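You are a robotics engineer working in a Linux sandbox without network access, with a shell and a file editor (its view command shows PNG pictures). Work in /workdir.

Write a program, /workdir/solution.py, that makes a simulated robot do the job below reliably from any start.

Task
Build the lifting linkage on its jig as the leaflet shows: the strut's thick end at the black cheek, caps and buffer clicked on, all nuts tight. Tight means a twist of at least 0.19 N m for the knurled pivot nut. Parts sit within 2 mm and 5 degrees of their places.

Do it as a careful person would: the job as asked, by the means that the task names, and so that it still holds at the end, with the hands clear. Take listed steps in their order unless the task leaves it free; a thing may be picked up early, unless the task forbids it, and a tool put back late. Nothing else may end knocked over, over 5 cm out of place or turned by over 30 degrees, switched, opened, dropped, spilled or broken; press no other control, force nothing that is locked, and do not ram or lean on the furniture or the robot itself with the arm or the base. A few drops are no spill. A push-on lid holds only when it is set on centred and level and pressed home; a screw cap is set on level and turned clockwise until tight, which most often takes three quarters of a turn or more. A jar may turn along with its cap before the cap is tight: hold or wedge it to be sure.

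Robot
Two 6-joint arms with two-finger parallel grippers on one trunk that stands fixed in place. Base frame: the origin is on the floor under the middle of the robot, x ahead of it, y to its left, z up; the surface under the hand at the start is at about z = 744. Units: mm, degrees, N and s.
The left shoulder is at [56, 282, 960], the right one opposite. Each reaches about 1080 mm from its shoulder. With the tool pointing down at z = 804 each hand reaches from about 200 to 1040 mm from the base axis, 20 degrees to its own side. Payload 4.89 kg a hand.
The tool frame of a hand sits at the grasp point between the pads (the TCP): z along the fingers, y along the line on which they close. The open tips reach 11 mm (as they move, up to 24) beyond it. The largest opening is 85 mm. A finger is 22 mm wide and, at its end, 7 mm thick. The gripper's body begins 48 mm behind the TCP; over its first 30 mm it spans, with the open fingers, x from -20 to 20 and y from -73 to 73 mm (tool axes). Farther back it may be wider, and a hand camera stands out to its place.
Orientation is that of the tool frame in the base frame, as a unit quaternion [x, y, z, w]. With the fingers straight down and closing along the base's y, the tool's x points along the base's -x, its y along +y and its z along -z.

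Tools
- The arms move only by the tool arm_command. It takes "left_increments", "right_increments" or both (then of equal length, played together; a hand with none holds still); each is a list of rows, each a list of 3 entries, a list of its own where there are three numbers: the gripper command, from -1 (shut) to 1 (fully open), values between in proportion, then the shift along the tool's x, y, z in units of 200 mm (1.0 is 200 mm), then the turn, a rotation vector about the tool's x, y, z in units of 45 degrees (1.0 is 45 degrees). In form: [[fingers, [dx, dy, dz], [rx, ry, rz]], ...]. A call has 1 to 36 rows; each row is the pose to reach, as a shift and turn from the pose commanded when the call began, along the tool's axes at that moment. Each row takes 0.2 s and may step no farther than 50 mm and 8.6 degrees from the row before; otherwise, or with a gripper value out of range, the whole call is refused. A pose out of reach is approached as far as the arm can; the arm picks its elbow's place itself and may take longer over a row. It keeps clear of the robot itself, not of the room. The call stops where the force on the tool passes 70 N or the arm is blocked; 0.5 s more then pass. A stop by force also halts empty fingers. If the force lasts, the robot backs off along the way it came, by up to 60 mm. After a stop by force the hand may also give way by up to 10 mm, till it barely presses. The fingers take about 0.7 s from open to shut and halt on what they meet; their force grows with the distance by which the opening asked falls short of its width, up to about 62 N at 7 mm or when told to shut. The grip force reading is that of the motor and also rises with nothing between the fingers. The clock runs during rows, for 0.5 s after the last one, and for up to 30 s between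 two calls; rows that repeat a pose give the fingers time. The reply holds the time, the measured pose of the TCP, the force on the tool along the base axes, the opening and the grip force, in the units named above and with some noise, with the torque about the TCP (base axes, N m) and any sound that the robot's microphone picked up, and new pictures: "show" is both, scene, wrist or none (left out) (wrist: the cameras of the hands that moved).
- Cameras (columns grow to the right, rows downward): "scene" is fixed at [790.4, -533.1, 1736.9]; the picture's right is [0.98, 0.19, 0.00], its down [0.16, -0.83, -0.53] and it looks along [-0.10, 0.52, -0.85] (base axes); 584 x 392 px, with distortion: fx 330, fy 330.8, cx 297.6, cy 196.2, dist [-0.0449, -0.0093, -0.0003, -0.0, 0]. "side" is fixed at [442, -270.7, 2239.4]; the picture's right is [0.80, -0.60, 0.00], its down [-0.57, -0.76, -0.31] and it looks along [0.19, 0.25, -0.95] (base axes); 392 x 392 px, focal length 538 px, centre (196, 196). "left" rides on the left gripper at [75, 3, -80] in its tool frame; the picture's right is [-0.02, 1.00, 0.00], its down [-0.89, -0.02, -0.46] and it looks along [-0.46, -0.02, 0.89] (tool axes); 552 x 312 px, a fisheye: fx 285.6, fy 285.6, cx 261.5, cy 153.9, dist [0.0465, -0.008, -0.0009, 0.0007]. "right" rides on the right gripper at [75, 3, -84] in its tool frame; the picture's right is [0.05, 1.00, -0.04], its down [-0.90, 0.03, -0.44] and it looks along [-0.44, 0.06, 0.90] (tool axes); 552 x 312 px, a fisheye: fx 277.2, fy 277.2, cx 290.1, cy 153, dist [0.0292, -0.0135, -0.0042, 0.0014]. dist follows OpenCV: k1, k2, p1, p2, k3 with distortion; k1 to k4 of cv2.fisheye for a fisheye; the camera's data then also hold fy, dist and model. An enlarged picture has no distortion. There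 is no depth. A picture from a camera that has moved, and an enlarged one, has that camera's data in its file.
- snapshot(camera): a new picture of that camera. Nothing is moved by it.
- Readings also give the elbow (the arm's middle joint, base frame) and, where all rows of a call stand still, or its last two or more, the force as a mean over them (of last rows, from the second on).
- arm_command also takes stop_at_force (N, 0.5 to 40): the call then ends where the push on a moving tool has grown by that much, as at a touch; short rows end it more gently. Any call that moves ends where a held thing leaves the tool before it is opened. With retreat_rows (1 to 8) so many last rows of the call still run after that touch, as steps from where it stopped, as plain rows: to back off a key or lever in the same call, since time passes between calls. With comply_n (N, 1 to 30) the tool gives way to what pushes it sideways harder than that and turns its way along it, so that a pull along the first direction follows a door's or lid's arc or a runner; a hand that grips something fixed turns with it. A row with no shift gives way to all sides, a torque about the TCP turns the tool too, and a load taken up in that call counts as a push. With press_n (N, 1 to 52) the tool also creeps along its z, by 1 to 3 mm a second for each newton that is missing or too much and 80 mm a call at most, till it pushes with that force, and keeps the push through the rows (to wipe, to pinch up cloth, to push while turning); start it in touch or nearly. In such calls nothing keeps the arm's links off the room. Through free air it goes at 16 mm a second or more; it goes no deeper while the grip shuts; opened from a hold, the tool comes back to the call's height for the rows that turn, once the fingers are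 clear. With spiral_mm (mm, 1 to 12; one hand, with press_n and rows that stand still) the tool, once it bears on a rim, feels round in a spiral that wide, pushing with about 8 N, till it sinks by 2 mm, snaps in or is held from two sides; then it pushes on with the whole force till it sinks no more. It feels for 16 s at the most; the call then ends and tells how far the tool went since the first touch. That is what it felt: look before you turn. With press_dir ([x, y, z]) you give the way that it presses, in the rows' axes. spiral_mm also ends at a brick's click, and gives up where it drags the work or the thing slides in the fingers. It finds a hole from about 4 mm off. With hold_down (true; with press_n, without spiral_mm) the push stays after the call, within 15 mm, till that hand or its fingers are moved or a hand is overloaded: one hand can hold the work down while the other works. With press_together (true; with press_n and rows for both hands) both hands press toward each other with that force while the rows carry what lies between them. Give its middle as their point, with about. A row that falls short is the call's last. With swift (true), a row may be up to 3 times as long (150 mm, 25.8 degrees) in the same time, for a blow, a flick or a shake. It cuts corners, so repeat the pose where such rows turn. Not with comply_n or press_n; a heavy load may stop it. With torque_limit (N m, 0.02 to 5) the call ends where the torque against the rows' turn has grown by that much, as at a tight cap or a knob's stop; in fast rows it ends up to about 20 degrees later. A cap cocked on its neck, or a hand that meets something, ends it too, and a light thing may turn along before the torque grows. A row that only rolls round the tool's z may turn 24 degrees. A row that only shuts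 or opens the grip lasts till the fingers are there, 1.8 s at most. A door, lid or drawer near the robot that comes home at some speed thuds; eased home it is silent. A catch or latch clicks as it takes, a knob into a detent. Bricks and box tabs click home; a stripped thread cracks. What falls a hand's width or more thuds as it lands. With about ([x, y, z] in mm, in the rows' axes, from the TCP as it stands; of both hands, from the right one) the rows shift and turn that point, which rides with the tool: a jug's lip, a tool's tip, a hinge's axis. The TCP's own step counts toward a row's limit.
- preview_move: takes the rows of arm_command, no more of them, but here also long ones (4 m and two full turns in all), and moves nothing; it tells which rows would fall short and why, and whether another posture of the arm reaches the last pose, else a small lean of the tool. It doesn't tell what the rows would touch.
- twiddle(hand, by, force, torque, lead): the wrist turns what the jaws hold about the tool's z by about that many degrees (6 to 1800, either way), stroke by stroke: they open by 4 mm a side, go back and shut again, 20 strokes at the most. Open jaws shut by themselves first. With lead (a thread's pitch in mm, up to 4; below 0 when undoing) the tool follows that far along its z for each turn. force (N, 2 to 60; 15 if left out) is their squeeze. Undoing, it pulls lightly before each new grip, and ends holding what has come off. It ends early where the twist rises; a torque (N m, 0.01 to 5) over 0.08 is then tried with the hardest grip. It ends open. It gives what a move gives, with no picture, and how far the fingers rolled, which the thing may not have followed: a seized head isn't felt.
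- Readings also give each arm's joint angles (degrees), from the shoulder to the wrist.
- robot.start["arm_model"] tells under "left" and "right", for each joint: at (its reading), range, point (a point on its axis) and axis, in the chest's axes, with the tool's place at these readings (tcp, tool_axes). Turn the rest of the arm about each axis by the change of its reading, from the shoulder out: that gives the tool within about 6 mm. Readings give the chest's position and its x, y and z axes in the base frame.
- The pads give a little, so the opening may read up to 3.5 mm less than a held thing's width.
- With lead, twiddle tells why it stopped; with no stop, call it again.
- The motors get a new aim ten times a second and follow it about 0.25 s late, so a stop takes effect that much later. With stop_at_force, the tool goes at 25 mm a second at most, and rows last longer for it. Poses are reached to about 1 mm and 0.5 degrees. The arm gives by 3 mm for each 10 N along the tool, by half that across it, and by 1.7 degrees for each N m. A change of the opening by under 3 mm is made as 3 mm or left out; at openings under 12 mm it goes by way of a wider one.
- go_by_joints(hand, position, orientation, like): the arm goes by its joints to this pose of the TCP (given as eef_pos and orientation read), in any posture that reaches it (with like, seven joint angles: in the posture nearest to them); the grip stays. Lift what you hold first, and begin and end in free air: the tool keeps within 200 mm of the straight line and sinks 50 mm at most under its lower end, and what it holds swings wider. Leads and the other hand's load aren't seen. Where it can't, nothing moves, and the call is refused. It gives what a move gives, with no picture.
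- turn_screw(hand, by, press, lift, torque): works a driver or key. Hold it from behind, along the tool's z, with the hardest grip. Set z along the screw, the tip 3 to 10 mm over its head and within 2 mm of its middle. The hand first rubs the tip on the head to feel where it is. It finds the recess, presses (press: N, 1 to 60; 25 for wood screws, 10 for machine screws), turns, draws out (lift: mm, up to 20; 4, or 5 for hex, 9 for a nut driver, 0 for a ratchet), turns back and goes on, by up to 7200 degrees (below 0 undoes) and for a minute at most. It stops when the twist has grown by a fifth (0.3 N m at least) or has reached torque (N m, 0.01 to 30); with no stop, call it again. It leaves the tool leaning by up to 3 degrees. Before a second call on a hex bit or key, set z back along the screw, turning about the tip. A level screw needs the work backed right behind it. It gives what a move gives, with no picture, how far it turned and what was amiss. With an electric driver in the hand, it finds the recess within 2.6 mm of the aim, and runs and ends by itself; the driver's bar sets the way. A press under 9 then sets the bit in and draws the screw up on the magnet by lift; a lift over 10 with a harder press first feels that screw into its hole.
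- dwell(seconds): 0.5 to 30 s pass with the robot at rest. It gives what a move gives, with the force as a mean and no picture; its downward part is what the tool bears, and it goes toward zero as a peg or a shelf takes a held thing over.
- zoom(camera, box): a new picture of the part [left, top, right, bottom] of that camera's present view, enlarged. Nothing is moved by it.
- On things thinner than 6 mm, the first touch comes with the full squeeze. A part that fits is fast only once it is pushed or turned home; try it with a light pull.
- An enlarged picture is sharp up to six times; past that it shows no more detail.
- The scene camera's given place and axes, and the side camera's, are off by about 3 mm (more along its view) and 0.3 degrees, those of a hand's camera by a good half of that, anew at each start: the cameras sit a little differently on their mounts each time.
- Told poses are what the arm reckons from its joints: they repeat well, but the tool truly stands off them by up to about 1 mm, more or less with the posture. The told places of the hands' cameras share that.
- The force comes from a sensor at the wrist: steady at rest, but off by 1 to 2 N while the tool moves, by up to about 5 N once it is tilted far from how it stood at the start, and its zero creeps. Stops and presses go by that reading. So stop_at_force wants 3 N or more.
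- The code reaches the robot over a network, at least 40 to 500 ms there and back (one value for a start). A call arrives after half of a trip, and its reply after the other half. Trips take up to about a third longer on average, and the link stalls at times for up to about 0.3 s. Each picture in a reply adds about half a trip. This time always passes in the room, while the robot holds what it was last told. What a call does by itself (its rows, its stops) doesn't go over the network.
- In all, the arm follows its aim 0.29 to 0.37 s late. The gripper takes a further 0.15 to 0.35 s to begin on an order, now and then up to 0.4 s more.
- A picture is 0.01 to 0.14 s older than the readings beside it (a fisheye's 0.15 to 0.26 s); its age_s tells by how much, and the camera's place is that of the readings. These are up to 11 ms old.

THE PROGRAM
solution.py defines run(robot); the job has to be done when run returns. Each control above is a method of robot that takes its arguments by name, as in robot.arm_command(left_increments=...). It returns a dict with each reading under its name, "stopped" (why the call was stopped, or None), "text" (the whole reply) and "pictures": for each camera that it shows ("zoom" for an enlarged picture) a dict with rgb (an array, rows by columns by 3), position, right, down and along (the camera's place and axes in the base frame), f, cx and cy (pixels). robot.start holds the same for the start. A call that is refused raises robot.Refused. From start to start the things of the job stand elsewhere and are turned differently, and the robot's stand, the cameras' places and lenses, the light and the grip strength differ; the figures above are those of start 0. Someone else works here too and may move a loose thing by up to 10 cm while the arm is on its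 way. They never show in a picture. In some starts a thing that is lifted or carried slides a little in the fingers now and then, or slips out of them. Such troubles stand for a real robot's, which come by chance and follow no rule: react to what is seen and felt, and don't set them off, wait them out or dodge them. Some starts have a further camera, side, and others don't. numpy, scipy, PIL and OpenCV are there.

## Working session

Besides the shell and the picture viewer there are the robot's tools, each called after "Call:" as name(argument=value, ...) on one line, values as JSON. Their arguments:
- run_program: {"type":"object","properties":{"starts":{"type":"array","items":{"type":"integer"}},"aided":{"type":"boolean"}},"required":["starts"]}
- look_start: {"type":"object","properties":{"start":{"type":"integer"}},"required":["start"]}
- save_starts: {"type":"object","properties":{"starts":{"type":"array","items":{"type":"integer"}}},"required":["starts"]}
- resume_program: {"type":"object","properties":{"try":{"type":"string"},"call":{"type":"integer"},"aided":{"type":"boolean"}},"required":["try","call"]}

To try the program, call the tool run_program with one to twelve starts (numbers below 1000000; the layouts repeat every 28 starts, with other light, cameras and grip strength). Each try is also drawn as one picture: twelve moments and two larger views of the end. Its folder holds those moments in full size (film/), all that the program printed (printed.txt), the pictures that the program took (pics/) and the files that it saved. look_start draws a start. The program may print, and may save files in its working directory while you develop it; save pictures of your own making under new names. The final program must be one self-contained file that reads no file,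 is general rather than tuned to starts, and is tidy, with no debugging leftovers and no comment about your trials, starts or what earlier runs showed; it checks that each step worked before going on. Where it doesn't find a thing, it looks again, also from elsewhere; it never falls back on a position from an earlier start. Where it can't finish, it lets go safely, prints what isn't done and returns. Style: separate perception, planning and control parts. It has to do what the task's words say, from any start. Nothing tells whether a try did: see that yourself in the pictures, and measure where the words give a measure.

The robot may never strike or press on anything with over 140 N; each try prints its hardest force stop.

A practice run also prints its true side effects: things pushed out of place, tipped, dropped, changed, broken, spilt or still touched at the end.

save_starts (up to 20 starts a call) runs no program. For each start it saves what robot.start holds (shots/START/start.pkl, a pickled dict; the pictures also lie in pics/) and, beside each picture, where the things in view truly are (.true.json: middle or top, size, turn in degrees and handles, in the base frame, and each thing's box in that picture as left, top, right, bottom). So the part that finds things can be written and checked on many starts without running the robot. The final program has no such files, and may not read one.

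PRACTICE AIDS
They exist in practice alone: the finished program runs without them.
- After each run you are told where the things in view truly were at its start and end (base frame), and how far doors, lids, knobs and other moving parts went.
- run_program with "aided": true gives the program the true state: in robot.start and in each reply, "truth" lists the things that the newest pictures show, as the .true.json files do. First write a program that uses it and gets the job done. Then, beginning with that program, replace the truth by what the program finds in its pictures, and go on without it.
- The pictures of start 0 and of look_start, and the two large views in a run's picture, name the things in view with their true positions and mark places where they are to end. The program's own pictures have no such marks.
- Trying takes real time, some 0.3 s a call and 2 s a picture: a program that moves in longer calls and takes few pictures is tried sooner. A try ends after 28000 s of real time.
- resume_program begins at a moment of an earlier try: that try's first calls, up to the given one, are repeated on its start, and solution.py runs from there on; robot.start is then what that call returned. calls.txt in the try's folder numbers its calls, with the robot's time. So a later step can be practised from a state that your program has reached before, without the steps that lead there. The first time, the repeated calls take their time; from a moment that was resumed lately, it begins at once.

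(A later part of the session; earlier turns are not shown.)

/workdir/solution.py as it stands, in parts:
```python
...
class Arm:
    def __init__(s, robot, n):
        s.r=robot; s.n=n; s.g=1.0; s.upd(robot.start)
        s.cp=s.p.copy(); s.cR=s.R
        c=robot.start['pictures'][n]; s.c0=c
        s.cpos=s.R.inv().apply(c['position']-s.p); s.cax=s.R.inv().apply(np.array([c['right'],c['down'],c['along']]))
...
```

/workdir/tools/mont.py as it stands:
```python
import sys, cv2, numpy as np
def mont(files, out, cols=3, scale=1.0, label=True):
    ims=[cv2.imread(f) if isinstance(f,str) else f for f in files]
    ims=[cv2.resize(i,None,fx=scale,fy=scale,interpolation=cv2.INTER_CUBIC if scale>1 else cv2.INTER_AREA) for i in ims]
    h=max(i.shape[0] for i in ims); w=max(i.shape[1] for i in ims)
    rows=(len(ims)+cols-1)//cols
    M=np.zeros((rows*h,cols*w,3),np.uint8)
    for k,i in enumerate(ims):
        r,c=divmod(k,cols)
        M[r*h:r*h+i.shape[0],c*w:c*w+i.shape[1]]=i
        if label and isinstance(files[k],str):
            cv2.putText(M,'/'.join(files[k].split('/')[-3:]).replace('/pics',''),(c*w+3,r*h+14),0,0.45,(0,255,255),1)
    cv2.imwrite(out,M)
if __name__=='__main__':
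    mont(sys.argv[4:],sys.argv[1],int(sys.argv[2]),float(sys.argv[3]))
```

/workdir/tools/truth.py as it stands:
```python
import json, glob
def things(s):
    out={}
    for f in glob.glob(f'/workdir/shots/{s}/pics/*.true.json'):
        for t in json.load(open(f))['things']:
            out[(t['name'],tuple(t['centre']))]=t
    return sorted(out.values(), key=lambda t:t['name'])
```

View /workdir/view/b.png

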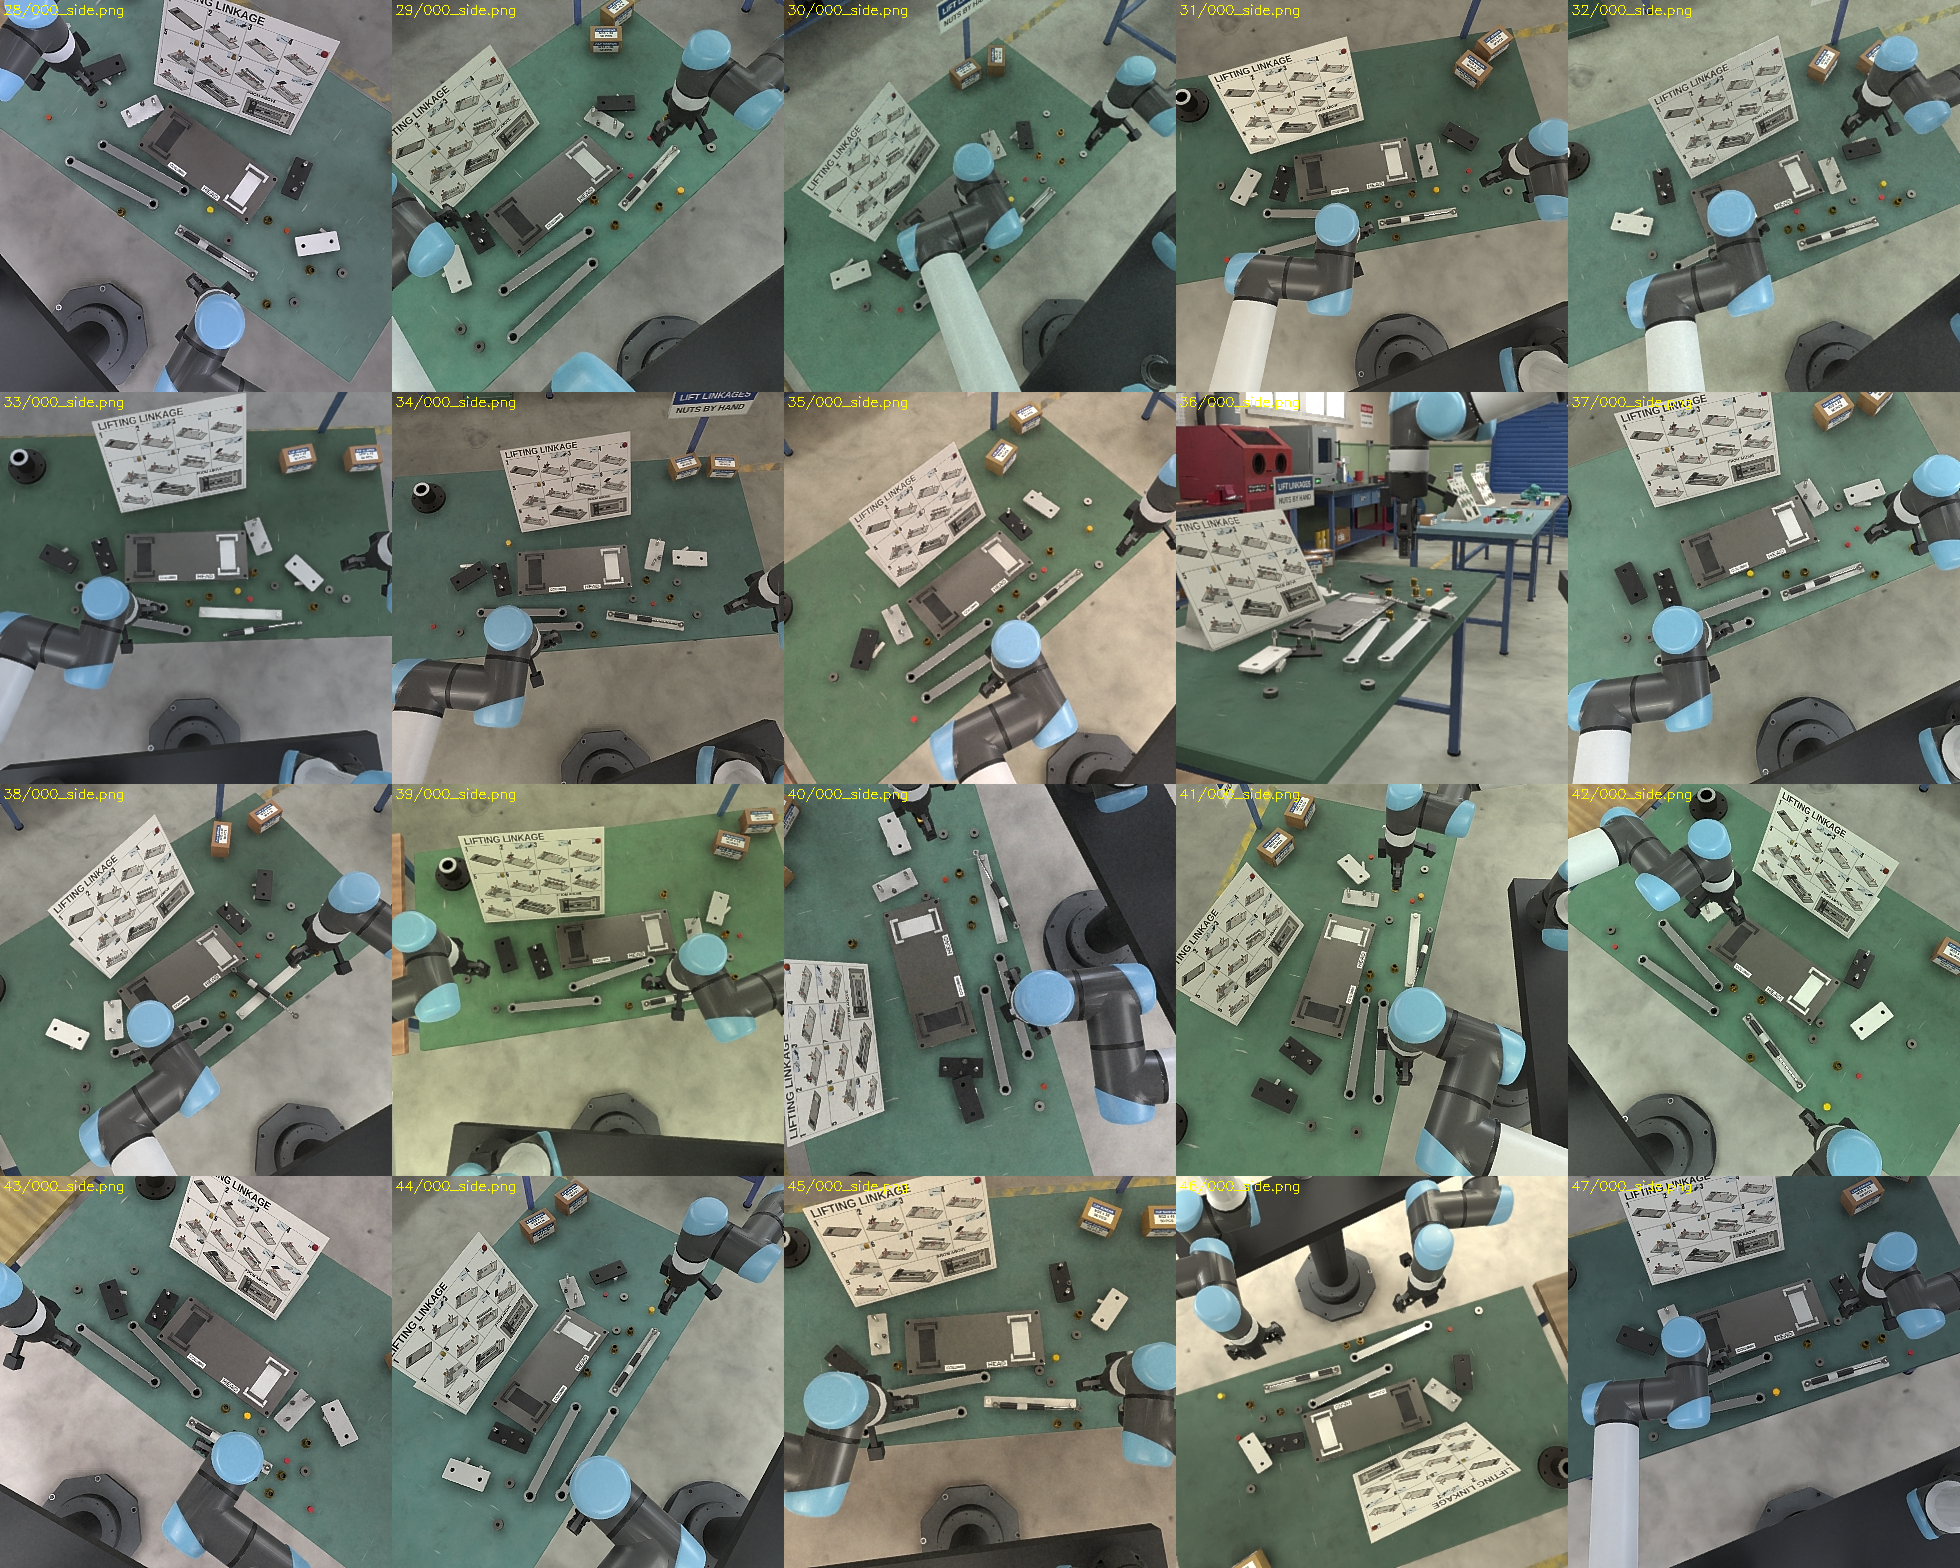

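```bash
cd /workdir
cat > dev/base.py <<'EOF'
import numpy as np, cv2, time, pickle
from scipy.spatial.transform import Rotation as Rot
DOWN = Rot.from_quat([0,1,0,0])
LOG=open('log.txt','a')
def log(*a):
    print(*a,file=LOG,flush=True)
def down(yaw=0., tilt=0.):
    return Rot.from_euler('z',yaw,degrees=True)*DOWN*Rot.from_euler('y',tilt,degrees=True)
def project(p, P):
    P=np.atleast_2d(P)-p['position']
    x=P@p['right']; y=P@p['down']; z=P@p['along']
    if p.get('model')=='fisheye':
        r=np.hypot(x,y); th=np.arctan2(r,z); k=p['dist']
        td=th*(1+k[0]*th**2+k[1]*th**4+k[2]*th**6+k[3]*th**8)
        a=x/np.maximum(r,1e-9)*td; b=y/np.maximum(r,1e-9)*td
    else:
        a=x/z;b=y/z
        if p.get('model')=='radial':
            k=p['dist']; r2=a*a+b*b; g=1+k[0]*r2+k[1]*r2*r2; a=a*g; b=b*g
    return np.c_[p['cx']+p['f']*a, p['cy']+p.get('fy',p['f'])*b]
def stretch(n,p,R):
    s=1 if n=='left' else -1
    z=R.apply([0,0,1]); W=np.array(p)-242*z-[60,420*s,960]
    a=np.arctan2(W[1],W[0])+s*np.arcsin(132/np.hypot(W[0],W[1]))
    f=np.array([np.cos(a),np.sin(a),0]); nn=np.array([-f[1],f[0],0])
    a5=np.cross(z,nn); a5/=np.linalg.norm(a5)
    Q=W-100*a5
    return np.hypot(Q@f,Q[2])
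class Arm:
    def __init__(s, robot, n):
        s.r=robot; s.n=n; s.g=1.0; s.upd(robot.start)
        c=robot.start['pictures'][n] if n in robot.start.get('pictures',{}) else robot.snapshot(camera=n)['pictures'][n]; s.c0=c
        s.cpos=s.R.inv().apply(c['position']-s.p); s.cax=s.R.inv().apply(np.array([c['right'],c['down'],c['along']]))
    def upd(s, r):
        s.last=r; s.p=np.array(r[s.n+'_eef_pos'],float); s.R=Rot.from_quat(r[s.n+'_orientation']); s.F=np.array(r[s.n+'_contact_force']); s.open=r[s.n+'_opening']
    def cam(s):
        c=dict(s.c0); c['position']=s.p+s.R.apply(s.cpos); c['right'],c['down'],c['along']=s.R.apply(s.cax); return c
    def move(s,p,R=None,g=None,step=45,hold=0,lim=812,**kw):
        R=s.R if R is None else R
        if stretch(s.n,p,R)>lim:
            log('out of reach',p,stretch(s.n,p,R)); return None
        if g is not None: s.g=g
        d=s.R.inv().apply(np.array(p,float)-s.p); w=np.degrees((s.R.inv()*R).as_rotvec())
        n=int(max(1,np.ceil(np.linalg.norm(d)/step),np.ceil(np.linalg.norm(w)/8.)))
        rows=[[s.g,list(d*k/n/200),list(w*k/n/45)] for k in range(1,n+1)]
        rows+=[rows[-1]]*hold
        r=s.r.arm_command(**{s.n+'_increments':rows},**kw); s.upd(r)
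        log(s.n,'move',np.round(p,1),'err',np.round(s.p-p,2),np.round(np.degrees((s.R*R.inv()).as_rotvec()),2),'F',s.F,'open',s.open,r[s.n+'_gripper_force'],'t',r['time'],'stop',r['stopped'],'st',round(stretch(s.n,s.p,s.R),1),r[s.n+'_joint angles'])
        return r
    def zoom(s,P,half,tag=''):
        c=s.cam(); u=project(c,P)[0]; d=np.linalg.norm(np.array(P)-c['position']); h=max(46,half/d*c['f'])
        box=[u[0]-h,u[1]-h,u[0]+h,u[1]+h]
        box=[max(0,box[0]),max(0,box[1]),min(552,box[2]),min(312,box[3])]
        try:
            r=s.r.zoom(camera=s.n,box=[int(b) for b in box])
        except s.r.Refused as e:
            log('refused',box,e); return
        z=r['pictures']['zoom']; z['tcp']=s.p; z['quat']=s.R.as_quat(); z['hand']=s.n
        PICS.append((tag,z))
        return z
    def view(s,P,dist,yaw,tilt,half,tag=''):
        R=down(yaw,tilt)
        p=np.array(P)-R.apply(s.cax[2])*dist-R.apply(s.cpos)
        if s.move(p,R,hold=2) is None: return
        assert np.linalg.norm(s.p-p)<5
        return s.zoom(P,half,tag)
PICS=[]
def save(): pickle.dump(PICS,open('pics.pkl','wb'))
EOF
python3 - <<'EOF'
import sys; sys.path.insert(0,'/workdir/tools')
from truth import things
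for t in things(2): print(t['name'],t['centre'],t['yaw'])
import pickle, numpy as np, cv2, os
os.chdir('/tmp'); sys.path.insert(0,'/workdir/dev')
from base import *
d=pickle.load(open('/workdir/shots/2/start.pkl','rb'))
p=d['pictures']['side']
X,Y=np.meshgrid(np.arange(1200,300,-1.),np.arange(700,-700,-1.),indexing='ij')
uv=project(p,np.c_[X.ravel(),Y.ravel(),np.full(X.size,754.)]).reshape(*X.shape,2).astype(np.float32)
o=cv2.remap(p['rgb'],uv[...,0]-.5,uv[...,1]-.5,cv2.INTER_CUBIC)[...,::-1].copy()
for x in range(400,1200,100): cv2.line(o,(0,1200-x),(1400,1200-x),(255,255,0),1); cv2.putText(o,str(x),(0,1200-x),0,.5,(0,255,255))
for y in range(-600,700,100): cv2.line(o,(700-y,0),(700-y,900),(255,255,0),1); cv2.putText(o,str(y),(700-y,15),0,.5,(0,255,255))
cv2.imwrite('/workdir/view/a.png',o)
EOF
```

```text
eye cap [583.0, 393.0, 748.0] 114.0
eye cap [592.0, -233.0, 748.0] -110.0
flanged bush [467.0, 59.0, 756.0] 70.0
flanged bush [538.0, -384.0, 756.0] -7.0
flanged bush [621.0, -483.0, 756.0] 147.0
flanged bush [617.0, -343.0, 756.0] 34.0
gas strut [494.0, -136.0, 764.0] -91.0
knurled pivot nut [541.0, -275.0, 750.0] 109.0
knurled pivot nut [669.0, 461.0, 750.0] -25.0
knurled pivot nut [498.0, -465.0, 750.0] 133.0
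linkage bar [534.0, 204.0, 755.0] -95.0
linkage bar [584.0, 147.0, 755.0] -93.0
outer column cheek [715.0, -375.0, 759.0] 48.0
outer head cheek [781.0, 429.0, 759.0] -25.0
pinned column cheek [700.0, 305.0, 772.0] -76.0
pinned head cheek [777.0, -263.0, 772.0] -114.0
```

View /workdir/view/a.png

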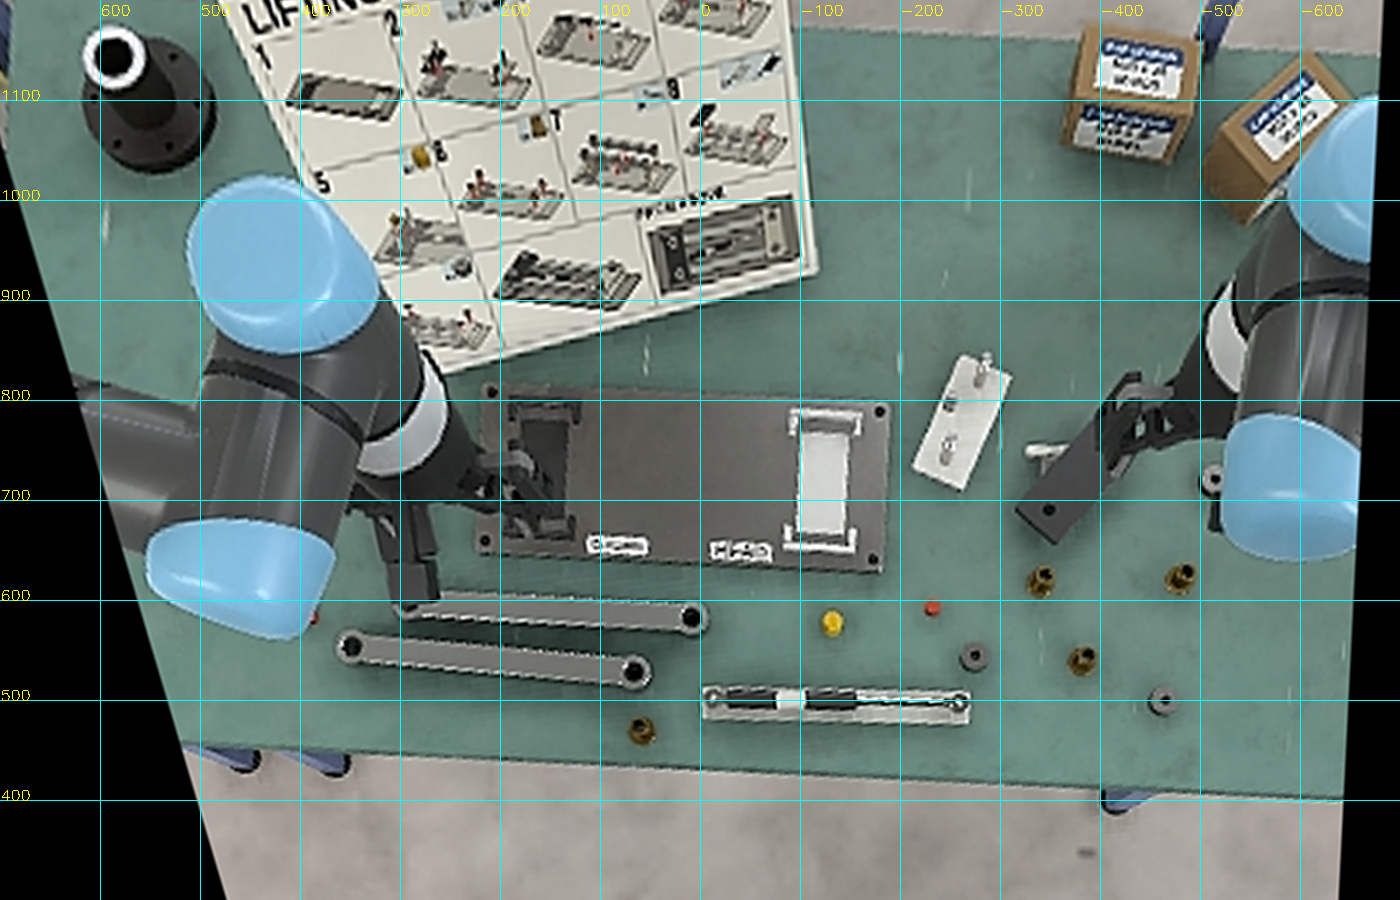

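```bash
cd /workdir; cat dev/base.py > solution.py; cat >> solution.py <<'EOF'
def run(robot):
    try:
        go(robot)
    finally:
        save()
def go(robot):
    L=Arm(robot,'left'); R=Arm(robot,'right')
    R.move([480,-500,1050],down())
    V=((0,27),(0,-20),(-70,-20),(-70,10),(70,10),(70,-20))
    V2=((0,27),(0,-25),(60,0),(-60,0))
    for yaw,tilt in V: L.view([700,305,770],260,yaw,tilt,70,'pcol')
    for yaw,tilt in V: L.view([728,155,755],260,yaw,tilt,90,'jcol')
    for yaw,tilt in V2: L.view([717,-123,755],260,yaw,tilt,90,'jheadL')
    for yaw,tilt in V2: L.view([546,343,760],230,yaw,tilt,35,'bar1')
    for yaw,tilt in V2: L.view([522,64,760],230,yaw,tilt,35,'bar2')
    for yaw,tilt in V2: L.view([467,59,756],230,yaw,tilt,25,'bush')
    for yaw,tilt in V2: L.view([583,393,748],230,yaw,tilt,25,'cap')
    for yaw,tilt in V2: L.view([669,461,750],230,yaw,tilt,25,'nut')
    for yaw,tilt in V2: L.view([781,429,759],260,yaw,tilt,70,'ohead')
    L.move([480,500,1050],down())
    for yaw,tilt in V: R.view([777,-263,770],260,yaw,tilt,70,'phead')
    for yaw,tilt in V: R.view([717,-123,755],260,yaw,tilt,90,'jhead')
    for yaw,tilt in V2: R.view([577,-133,755],230,yaw,tilt,25,'buf')
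    for yaw,tilt in V2: R.view([496,-20,764],230,yaw,tilt,35,'s1')
    for yaw,tilt in V2: R.view([492,-252,764],230,yaw,tilt,35,'s2')
    for yaw,tilt in V2[:2]: R.view([494,-136,764],280,yaw,tilt,140,'s')
    for yaw,tilt in V2[:2]: R.view([715,-375,759],260,yaw,tilt,70,'ocol')
    R.move([600,-300,950],down())
    for g in (1,.3,-.2,-.6,-1):
        R.move([600,-300,950],down(),g=g,hold=3)
        R.zoom(R.p,40,'fing%.1f'%R.open)
        robot.snapshot(camera='right')
    R.move([600,-300,950],down(90),g=0)
    for yaw in (90,0):
      R.move([600,-300,950],down(yaw),g=0,hold=3)
      for c in ('scene','side'):
        u=project(robot.start['pictures'][c],[600,-300,1010])[0]
        PICS.append(('hand',robot.zoom(camera=c,box=[max(0,int(u[0]-70)),max(0,int(u[1]-50)),int(min(u[0]+70,392)),int(u[1]+50)])['pictures']['zoom']))
EOF
```

```text
(no output)
```

Call:
run_program(starts=[2])

```text
start 2: the program ran to its end; ended at 289 s after 159 calls; force stops 0; side effects: none; picture: runs/006_start2/film.png
truly, at the start (base frame, mm): pinned column cheek middle [700.0, 305.0, 772.0], turned -76.0 degrees; outer column cheek middle [715.0, -375.0, 759.0], turned 48.0 degrees; flanged bush middle [467.0, 59.0, 756.0], turned 70.0 degrees; flanged bush middle [538.0, -384.0, 756.0], turned -7.0 degrees; pinned head cheek middle [777.0, -263.0, 772.0], turned -114.0 degrees; outer head cheek middle [781.0, 429.0, 759.0], turned -25.0 degrees; flanged bush middle [621.0, -483.0, 756.0], turned 147.0 degrees; flanged bush middle [617.0, -343.0, 756.0], turned 34.0 degrees; gas strut middle [494.0, -136.0, 764.0], turned -91.0 degrees; linkage bar middle [534.0, 204.0, 755.0], turned -95.0 degrees; linkage bar middle [584.0, 147.0, 755.0], turned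 -93.0 degrees; eye cap middle [583.0, 393.0, 748.0], turned 114.0 degrees; knurled pivot nut middle [541.0, -275.0, 750.0], turned 109.0 degrees; knurled pivot nut middle [669.0, 461.0, 750.0], turned -25.0 degrees; eye cap middle [592.0, -233.0, 748.0], turned -110.0 degrees; knurled pivot nut middle [498.0, -465.0, 750.0], turned 133.0 degrees
truly, at the end (base frame, mm): pinned column cheek middle [700.0, 305.0, 772.0], turned -76.0 degrees; outer column cheek middle [715.0, -375.0, 759.0], turned 48.0 degrees; flanged bush middle [467.0, 59.0, 756.0], turned 70.0 degrees; flanged bush middle [538.0, -384.0, 756.0], turned -7.0 degrees; pinned head cheek middle [777.0, -263.0, 772.0], turned -114.0 degrees; outer head cheek middle [781.0, 429.0, 759.0], turned -25.0 degrees; flanged bush middle [621.0, -483.0, 756.0], turned 147.0 degrees; flanged bush middle [617.0, -343.0, 756.0], turned 34.0 degrees; gas strut middle [494.0, -136.0, 764.0], turned -91.0 degrees; linkage bar middle [534.0, 204.0, 755.0], turned -95.0 degrees; linkage bar middle [584.0, 147.0, 755.0], turned -93.0 degrees; eye cap middle [583.0, 393.0, 748.0], turned 114.0 degrees; knurled pivot nut middle [541.0, -275.0, 750.0], turned 109.0 degrees; knurled pivot nut middle [669.0, 461.0, 750.0], turned -25.0 degrees; eye cap middle [592.0, -233.0, 748.0], turned -110.0 degrees; knurled pivot nut middle [498.0, -465.0, 750.0], turned 133.0 degrees
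```

```bash
cd /workdir; ls runs; cat runs/*_start2/log.txt | cut -c1-200 | awk 'NR%5==0 || /reach|refus/'
```

```text
003_start0
004_start0
006_start2
left move [703.8 323.6 917.8] err [ 0.3   0.32 -0.23] [-0.22  0.1  -0.04] F [-0.4  0.4 -0.7] open 85.0 0.1 t 14.0 stop None st 595.0 [0.1, 28.9, 0.0, 86.7, 112.1, 99.2, -69.6]
left move [707.3 241.  874.9] err [0.44 0.3  0.06] [-0.09 -0.06 -0.06] F [ 0.2  0.3 -0.7] open 85.0 0.0 t 33.1 stop None st 530.5 [-3.1, 28.7, 0.0, 99.2, 134.0, 70.8, -72.2]
out of reach [ 744.76555028 -113.076       901.09399642] 879.4816255968557
left move [ 619.  -113.1  866.8] err [-0.77  0.78  0.58] [-0.22  0.18 -0.05] F [ 0.9  1.2 -0.4] open 85.0 0.0 t 47.9 stop None st 601.3 [38.3, 40.6, 0.0, 85.4, 146.1, 105.0, 35.7]
left move [525.2 323.5 876.4] err [-0.45  0.24  0.95] [ 0.02 -0.26  0.26] F [-0.8  0.6 -0.9] open 85.0 0.0 t 67.9 stop None st 388.8 [-4.7, 8.4, 0.0, 123.4, 132.1, 90.0, 55.6]
left move [515.5  91.7 876.4] err [ 0.15  0.85 -0.15] [-0.4   0.23  0.51] F [-0.8 -0.5 -0.2] open 85.0 0.0 t 88.9 stop None st 472.4 [21.7, 18.9, 0.0, 109.6, 128.4, 89.6, -37.8]
left move [611.5 401.2 864.2] err [-0.94  0.7   2.35] [ 0.25 -0.18  0.06] F [-0.7 -1.5  0.6] open 85.0 0.1 t 108.5 stop None st 581.7 [-10.1, 30.9, 0.0, 89.4, 93.9, 94.7, -8.9]
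left move [595.  469.2 844. ] err [-0.04  0.5   0.3 ] [ 0.02 -0.29 -0.11] F [ 0.7  1.  -0.9] open 85.0 0.1 t 127.5 stop None st 328.3 [-24.5, 17.7, 0.0, 132.9, 173.9, 79.9, -22.4]
left move [751.6 397.9 901.8] err [-0.71  0.35 -0.18] [ 0.21 -0.14  0.1 ] F [-0.8  1.   0.2] open 85.0 0.0 t 147.2 stop None st 606.3 [-9.3, 32.3, 0.0, 84.3, 116.7, 90.2, 50.8]
right move [ 723.2 -183.1  895.3] err [0.1  0.15 0.51] [ 0.02 -0.16 -0.29] F [ 0.  -0.4  0.5] open 85.0 0.0 t 165.9 stop None st 617.3 [15.5, 35.9, 0.0, 82.1, 119.8, 110.0, 85.5]
right move [ 623.6 -146.2  880.3] err [ 0.24 -0.36 -0.19] [-0.13 -0.04  0.09] F [0.3 0.9 0.5] open 85.0 0.1 t 184.1 stop None st 457.5 [15.7, 22.9, 0.0, 112.1, 154.3, 95.5, 14.6]
right move [ 605.1 -154.3  878.8] err [-0.36 -0.29 -0.35] [ 0.16 -0.18  0.2 ] F [ 0.1 -1.5 -0.1] open 85.0 0.1 t 202.9 stop None st 629.5 [11.1, 35.7, 0.0, 79.3, 88.6, 85.0, 9.7]
right move [415.7 -41.3 862.4] err [-0.18 -0.29  0.74] [-0.02  0.04  0.11] F [-0.5  0.7 -0.5] open 85.0 0.0 t 222.2 stop None st 353.0 [39.1, 15.8, 0.0, 129.1, 164.9, 105.4, 36.2]
right move [ 494.8 -289.7  887.1] err [0.06 0.1  0.41] [-0.24 -0.27  0.  ] F [-0.2 -1.   0.4] open 85.0 0.1 t 241.6 stop None st 374.0 [-0.3, 4.7, 0.0, 125.7, 130.7, 90.3, -60.3]
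right move [ 611.  -398.2  875.7] err [-0.2  -0.16  0.13] [0.09 0.04 0.14] F [-0.1  0.   0.2] open 85.0 0.1 t 261.1 stop None st 351.0 [-14.7, 14.6, 0.0, 129.4, 168.3, 83.7, -13.5]
right move [ 600 -300  950] err [-0.2 -0.5  0.4] [0.23 0.11 0.11] F [-0.4 -0.5  0.6] open 17.2 0.1 t 274.1 stop None st 495.2 [-1.6, 12.2, 0.0, 105.6, 117.6, 89.8, -1.7]
```

```bash
cd /workdir; cat > tools/showp.py <<'EOF'
import sys, pickle, cv2
sys.path.insert(0,'/workdir/tools')
from mont import mont
P=pickle.load(open(sys.argv[1],'rb'))
idx=[int(a) for a in sys.argv[5:]]
ims=[]
for i in idx:
    im=P[i][1]['rgb'][...,::-1].copy(); cv2.putText(im,f'{i} {P[i][0]}',(3,16),0,.55,(0,255,255),1); ims.append(im)
mont(ims,sys.argv[2],int(sys.argv[3]),float(sys.argv[4]))
EOF
python3 -c "
import pickle
P=pickle.load(open('runs/006_start2/pics.pkl','rb'))
print([(i,p[0]) for i,p in enumerate(P)])"
```

```text
[(0, 'pcol'), (1, 'pcol'), (2, 'pcol'), (3, 'pcol'), (4, 'pcol'), (5, 'pcol'), (6, 'jcol'), (7, 'jcol'), (8, 'jcol'), (9, 'jcol'), (10, 'jcol'), (11, 'jcol'), (12, 'jheadL'), (13, 'jheadL'), (14, 'jheadL'), (15, 'bar1'), (16, 'bar1'), (17, 'bar1'), (18, 'bar1'), (19, 'bar2'), (20, 'bar2'), (21, 'bar2'), (22, 'bar2'), (23, 'bush'), (24, 'bush'), (25, 'bush'), (26, 'bush'), (27, 'cap'), (28, 'cap'), (29, 'cap'), (30, 'cap'), (31, 'nut'), (32, 'nut'), (33, 'nut'), (34, 'nut'), (35, 'ohead'), (36, 'ohead'), (37, 'ohead'), (38, 'ohead'), (39, 'phead'), (40, 'phead'), (41, 'phead'), (42, 'phead'), (43, 'phead'), (44, 'phead'), (45, 'jhead'), (46, 'jhead'), (47, 'jhead'), (48, 'jhead'), (49, 'jhead'), (50, 'jhead'), (51, 'buf'), (52, 'buf'), (53, 'buf'), (54, 'buf'), (55, 's1'), (56, 's1'), (57, 's1'), (58, 's1'), (59, 's2'), (60, 's2'), (61, 's2'), (62, 's2'), (63, 's'), (64, 's'), (65, 'ocol'), (66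, 'ocol'), (67, 'fing85.0'), (68, 'fing55.4'), (69, 'fing34.3'), (70, 'fing17.2'), (71, 'fing0.0'), (72, 'hand'), (73, 'hand'), (74, 'hand'), (75, 'hand')]
```

```bash
cd /workdir; python3 tools/showp.py runs/006_start2/pics.pkl view/a.png 4 0.85 0 2 15 16 23 24 27 28 31 32 35 36 51 52 55 56;  python3 tools/showp.py runs/006_start2/pics.pkl view/b.png 4 0.8 59 60 63 64 68 69 70 71 72 73 74 75
```

```text
(no output)
```

View /workdir/view/a.png

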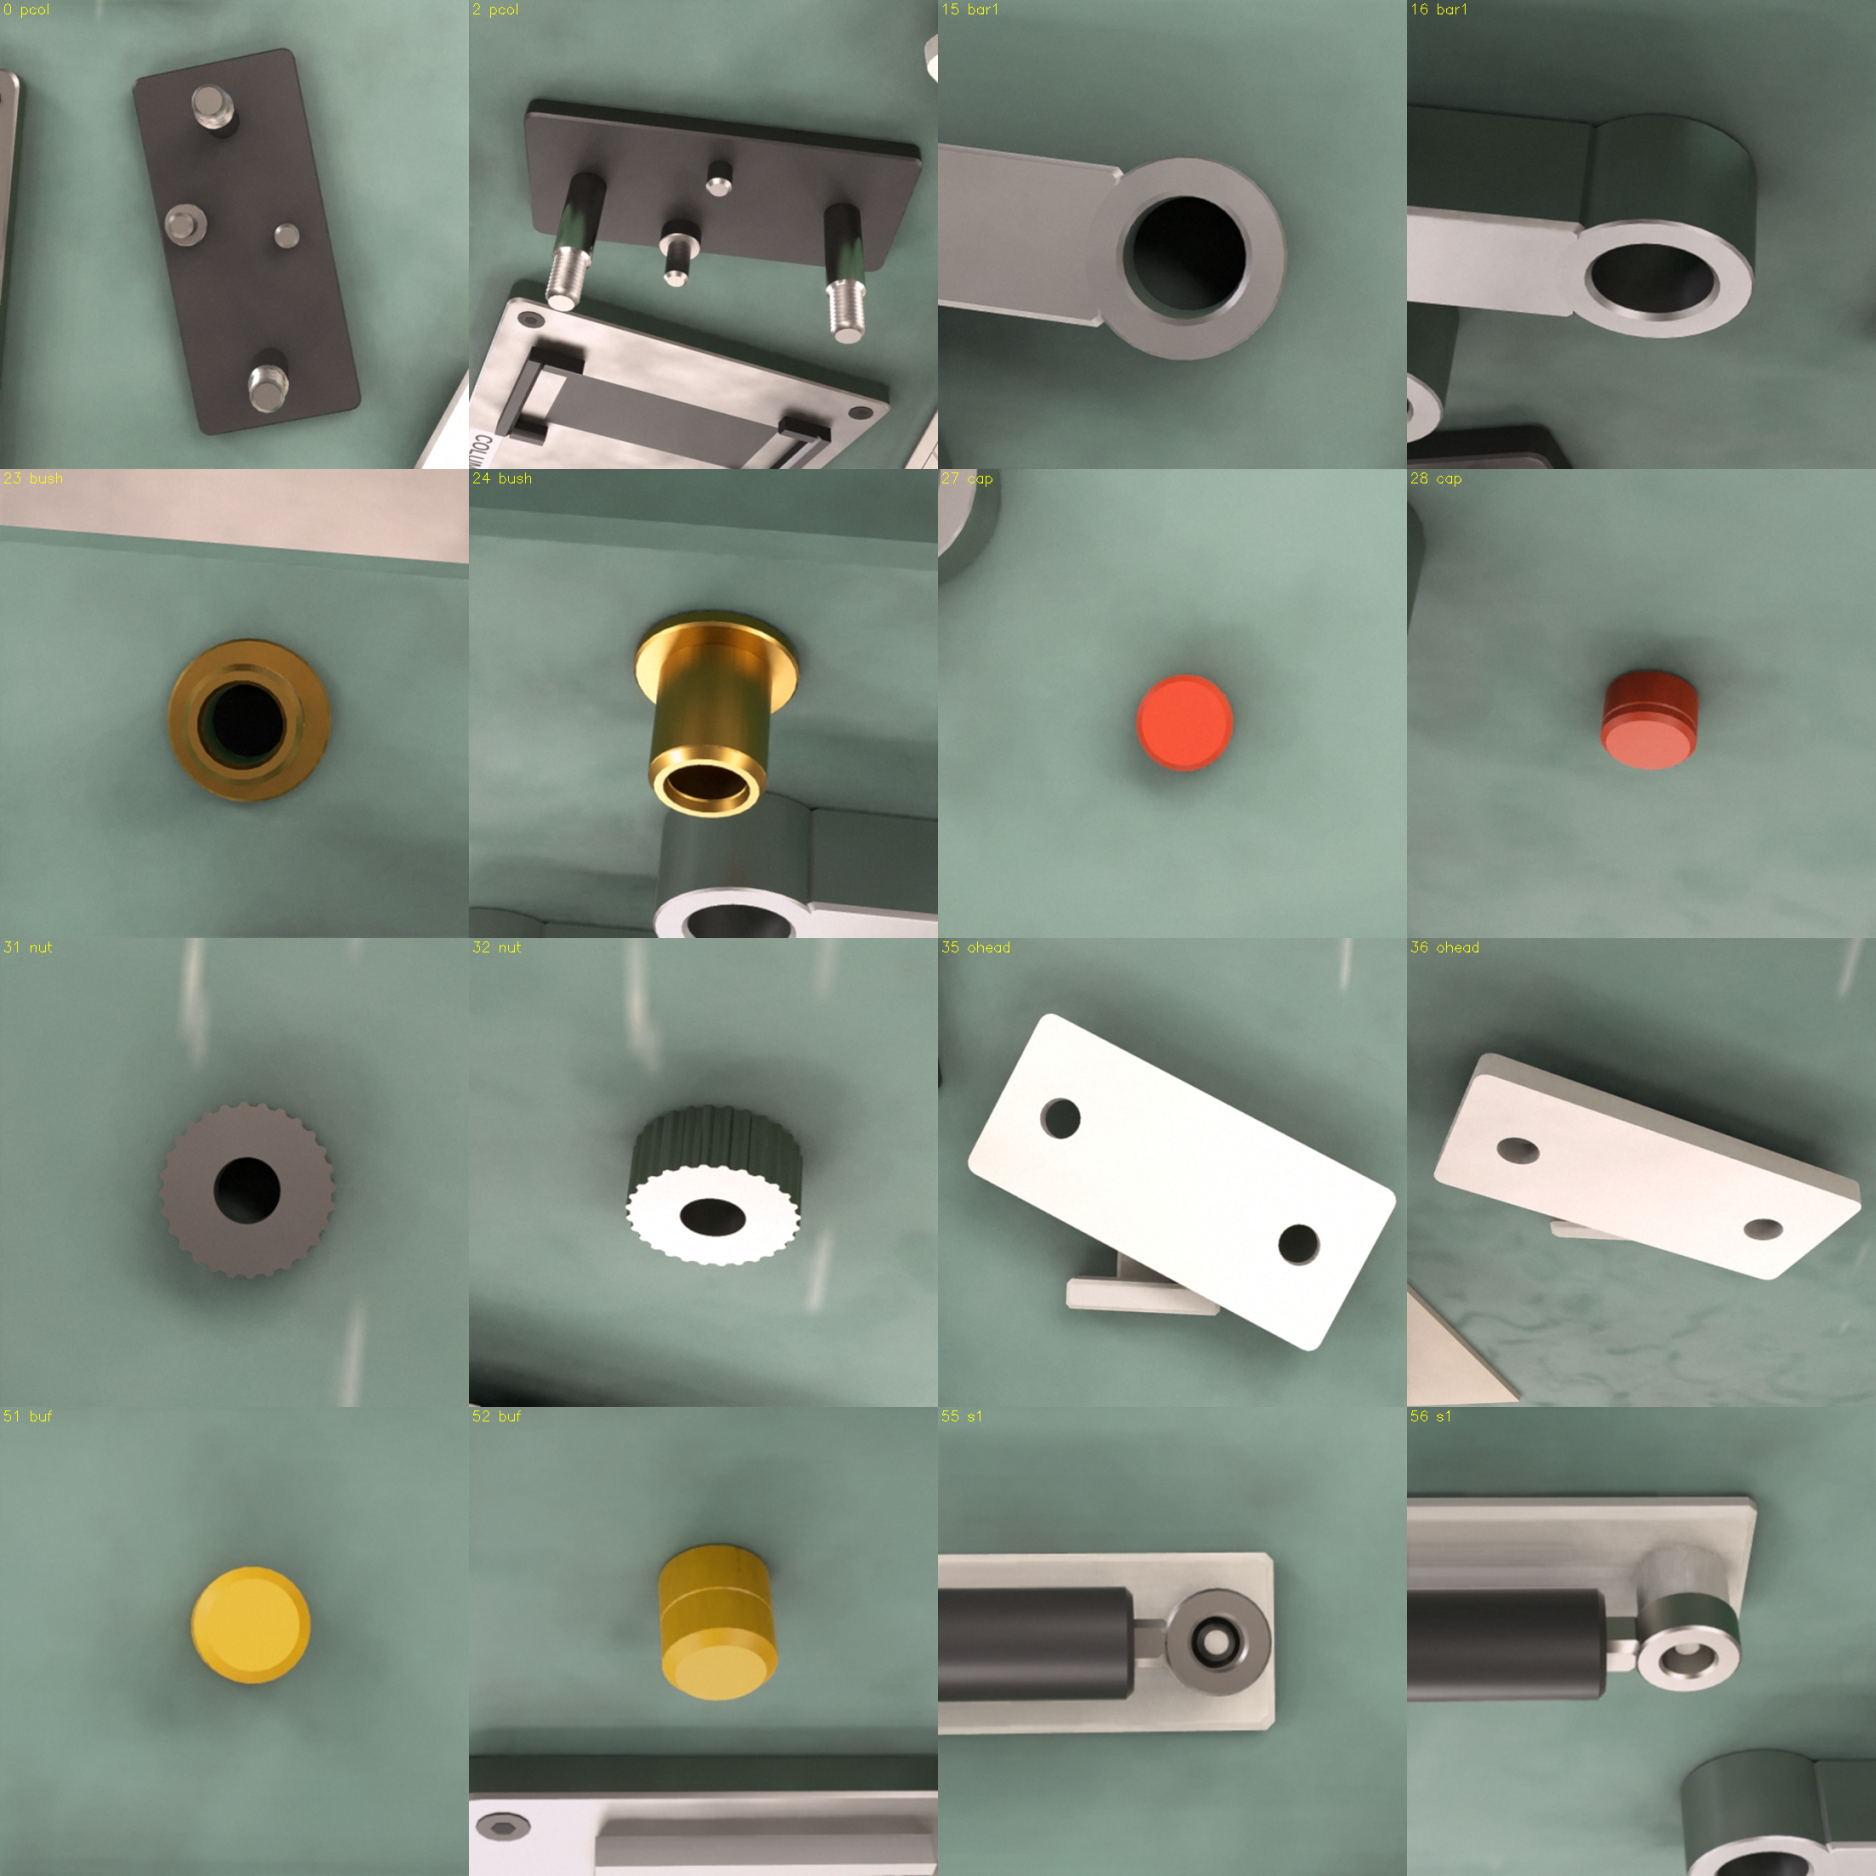

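View /workdir/view/b.png

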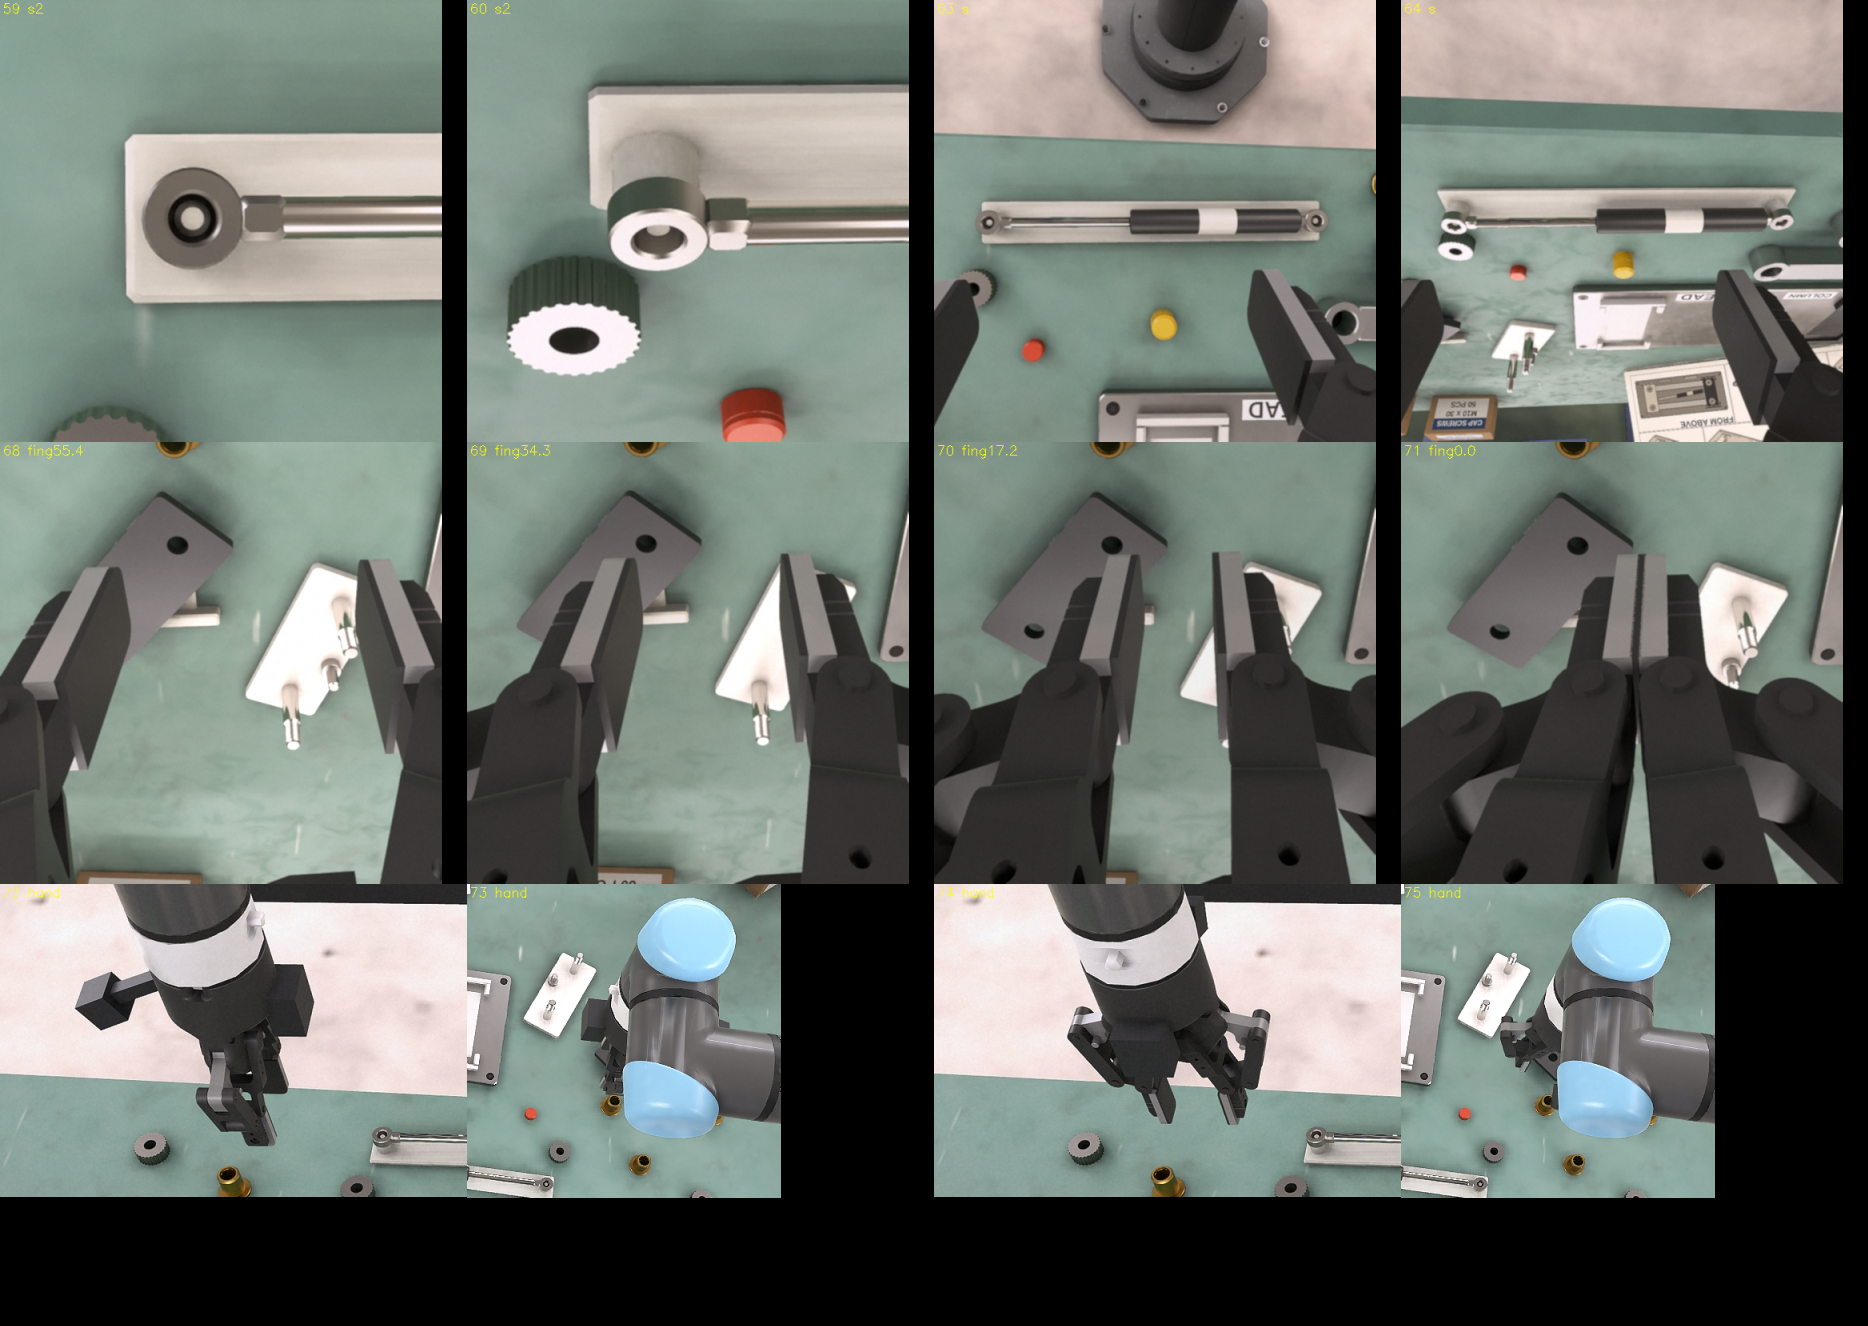

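```bash
cd /workdir; cat > tools/ortho.py <<'EOF'
import sys, os, pickle, numpy as np, cv2
cwd=os.getcwd(); os.chdir('/tmp'); sys.path.insert(0,'/workdir/dev'); sys.path.insert(0,'/workdir/tools')
from base import project
os.chdir(cwd)
from mont import mont
def ortho(p,c,yaw,hx,hy,s,grid=10):
    a=np.radians(yaw); ex=np.array([np.cos(a),np.sin(a),0]); ey=np.array([-np.sin(a),np.cos(a),0])
    U,V=np.meshgrid(np.arange(-hx,hx,1/s),np.arange(hy,-hy,-1/s))
    P=np.array(c)+U[...,None]*ex+V[...,None]*ey
    uv=project(p,P.reshape(-1,3)).reshape(*U.shape,2).astype(np.float32)
    o=cv2.remap(p['rgb'],uv[...,0]-.5,uv[...,1]-.5,cv2.INTER_CUBIC)[...,::-1].copy()
    g=o.copy()
    for x in range(-(hx//grid)*grid,hx,grid): cv2.line(g,(int((x+hx)*s),0),(int((x+hx)*s),o.shape[0]),(255,255,0) if x else (0,0,255),1); cv2.putText(o,str(x),(int((x+hx)*s),10),0,.35,(0,255,255))
    for y in range(-(hy//grid)*grid,hy,grid): cv2.line(g,(0,int((hy-y)*s)),(o.shape[1],int((hy-y)*s)),(255,255,0) if y else (0,0,255),1); cv2.putText(o,str(y),(0,int((hy-y)*s)),0,.35,(0,255,255))
    return cv2.addWeighted(o,.75,g,.25,0)
EOF
python3 - <<'EOF'
import sys; sys.path.insert(0,'tools')
from ortho import *
P=pickle.load(open('runs/006_start2/pics.pkl','rb'))
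a=[ortho(P[0][1],[700,305,752],-76,40,90,4),ortho(P[39][1],[777,-263,752],-114,40,90,4),ortho(P[6][1],[728,155,752],-92.7,110,90,4),ortho(P[45][1],[717,-123,752],-92.7,120,90,4)]
cv2.imwrite('view/a.png',np.vstack([np.hstack([a[0],a[2],np.zeros((720,80,3),np.uint8)]),np.hstack([a[1],a[3]])]))
EOF
```

```text
(no output)
```

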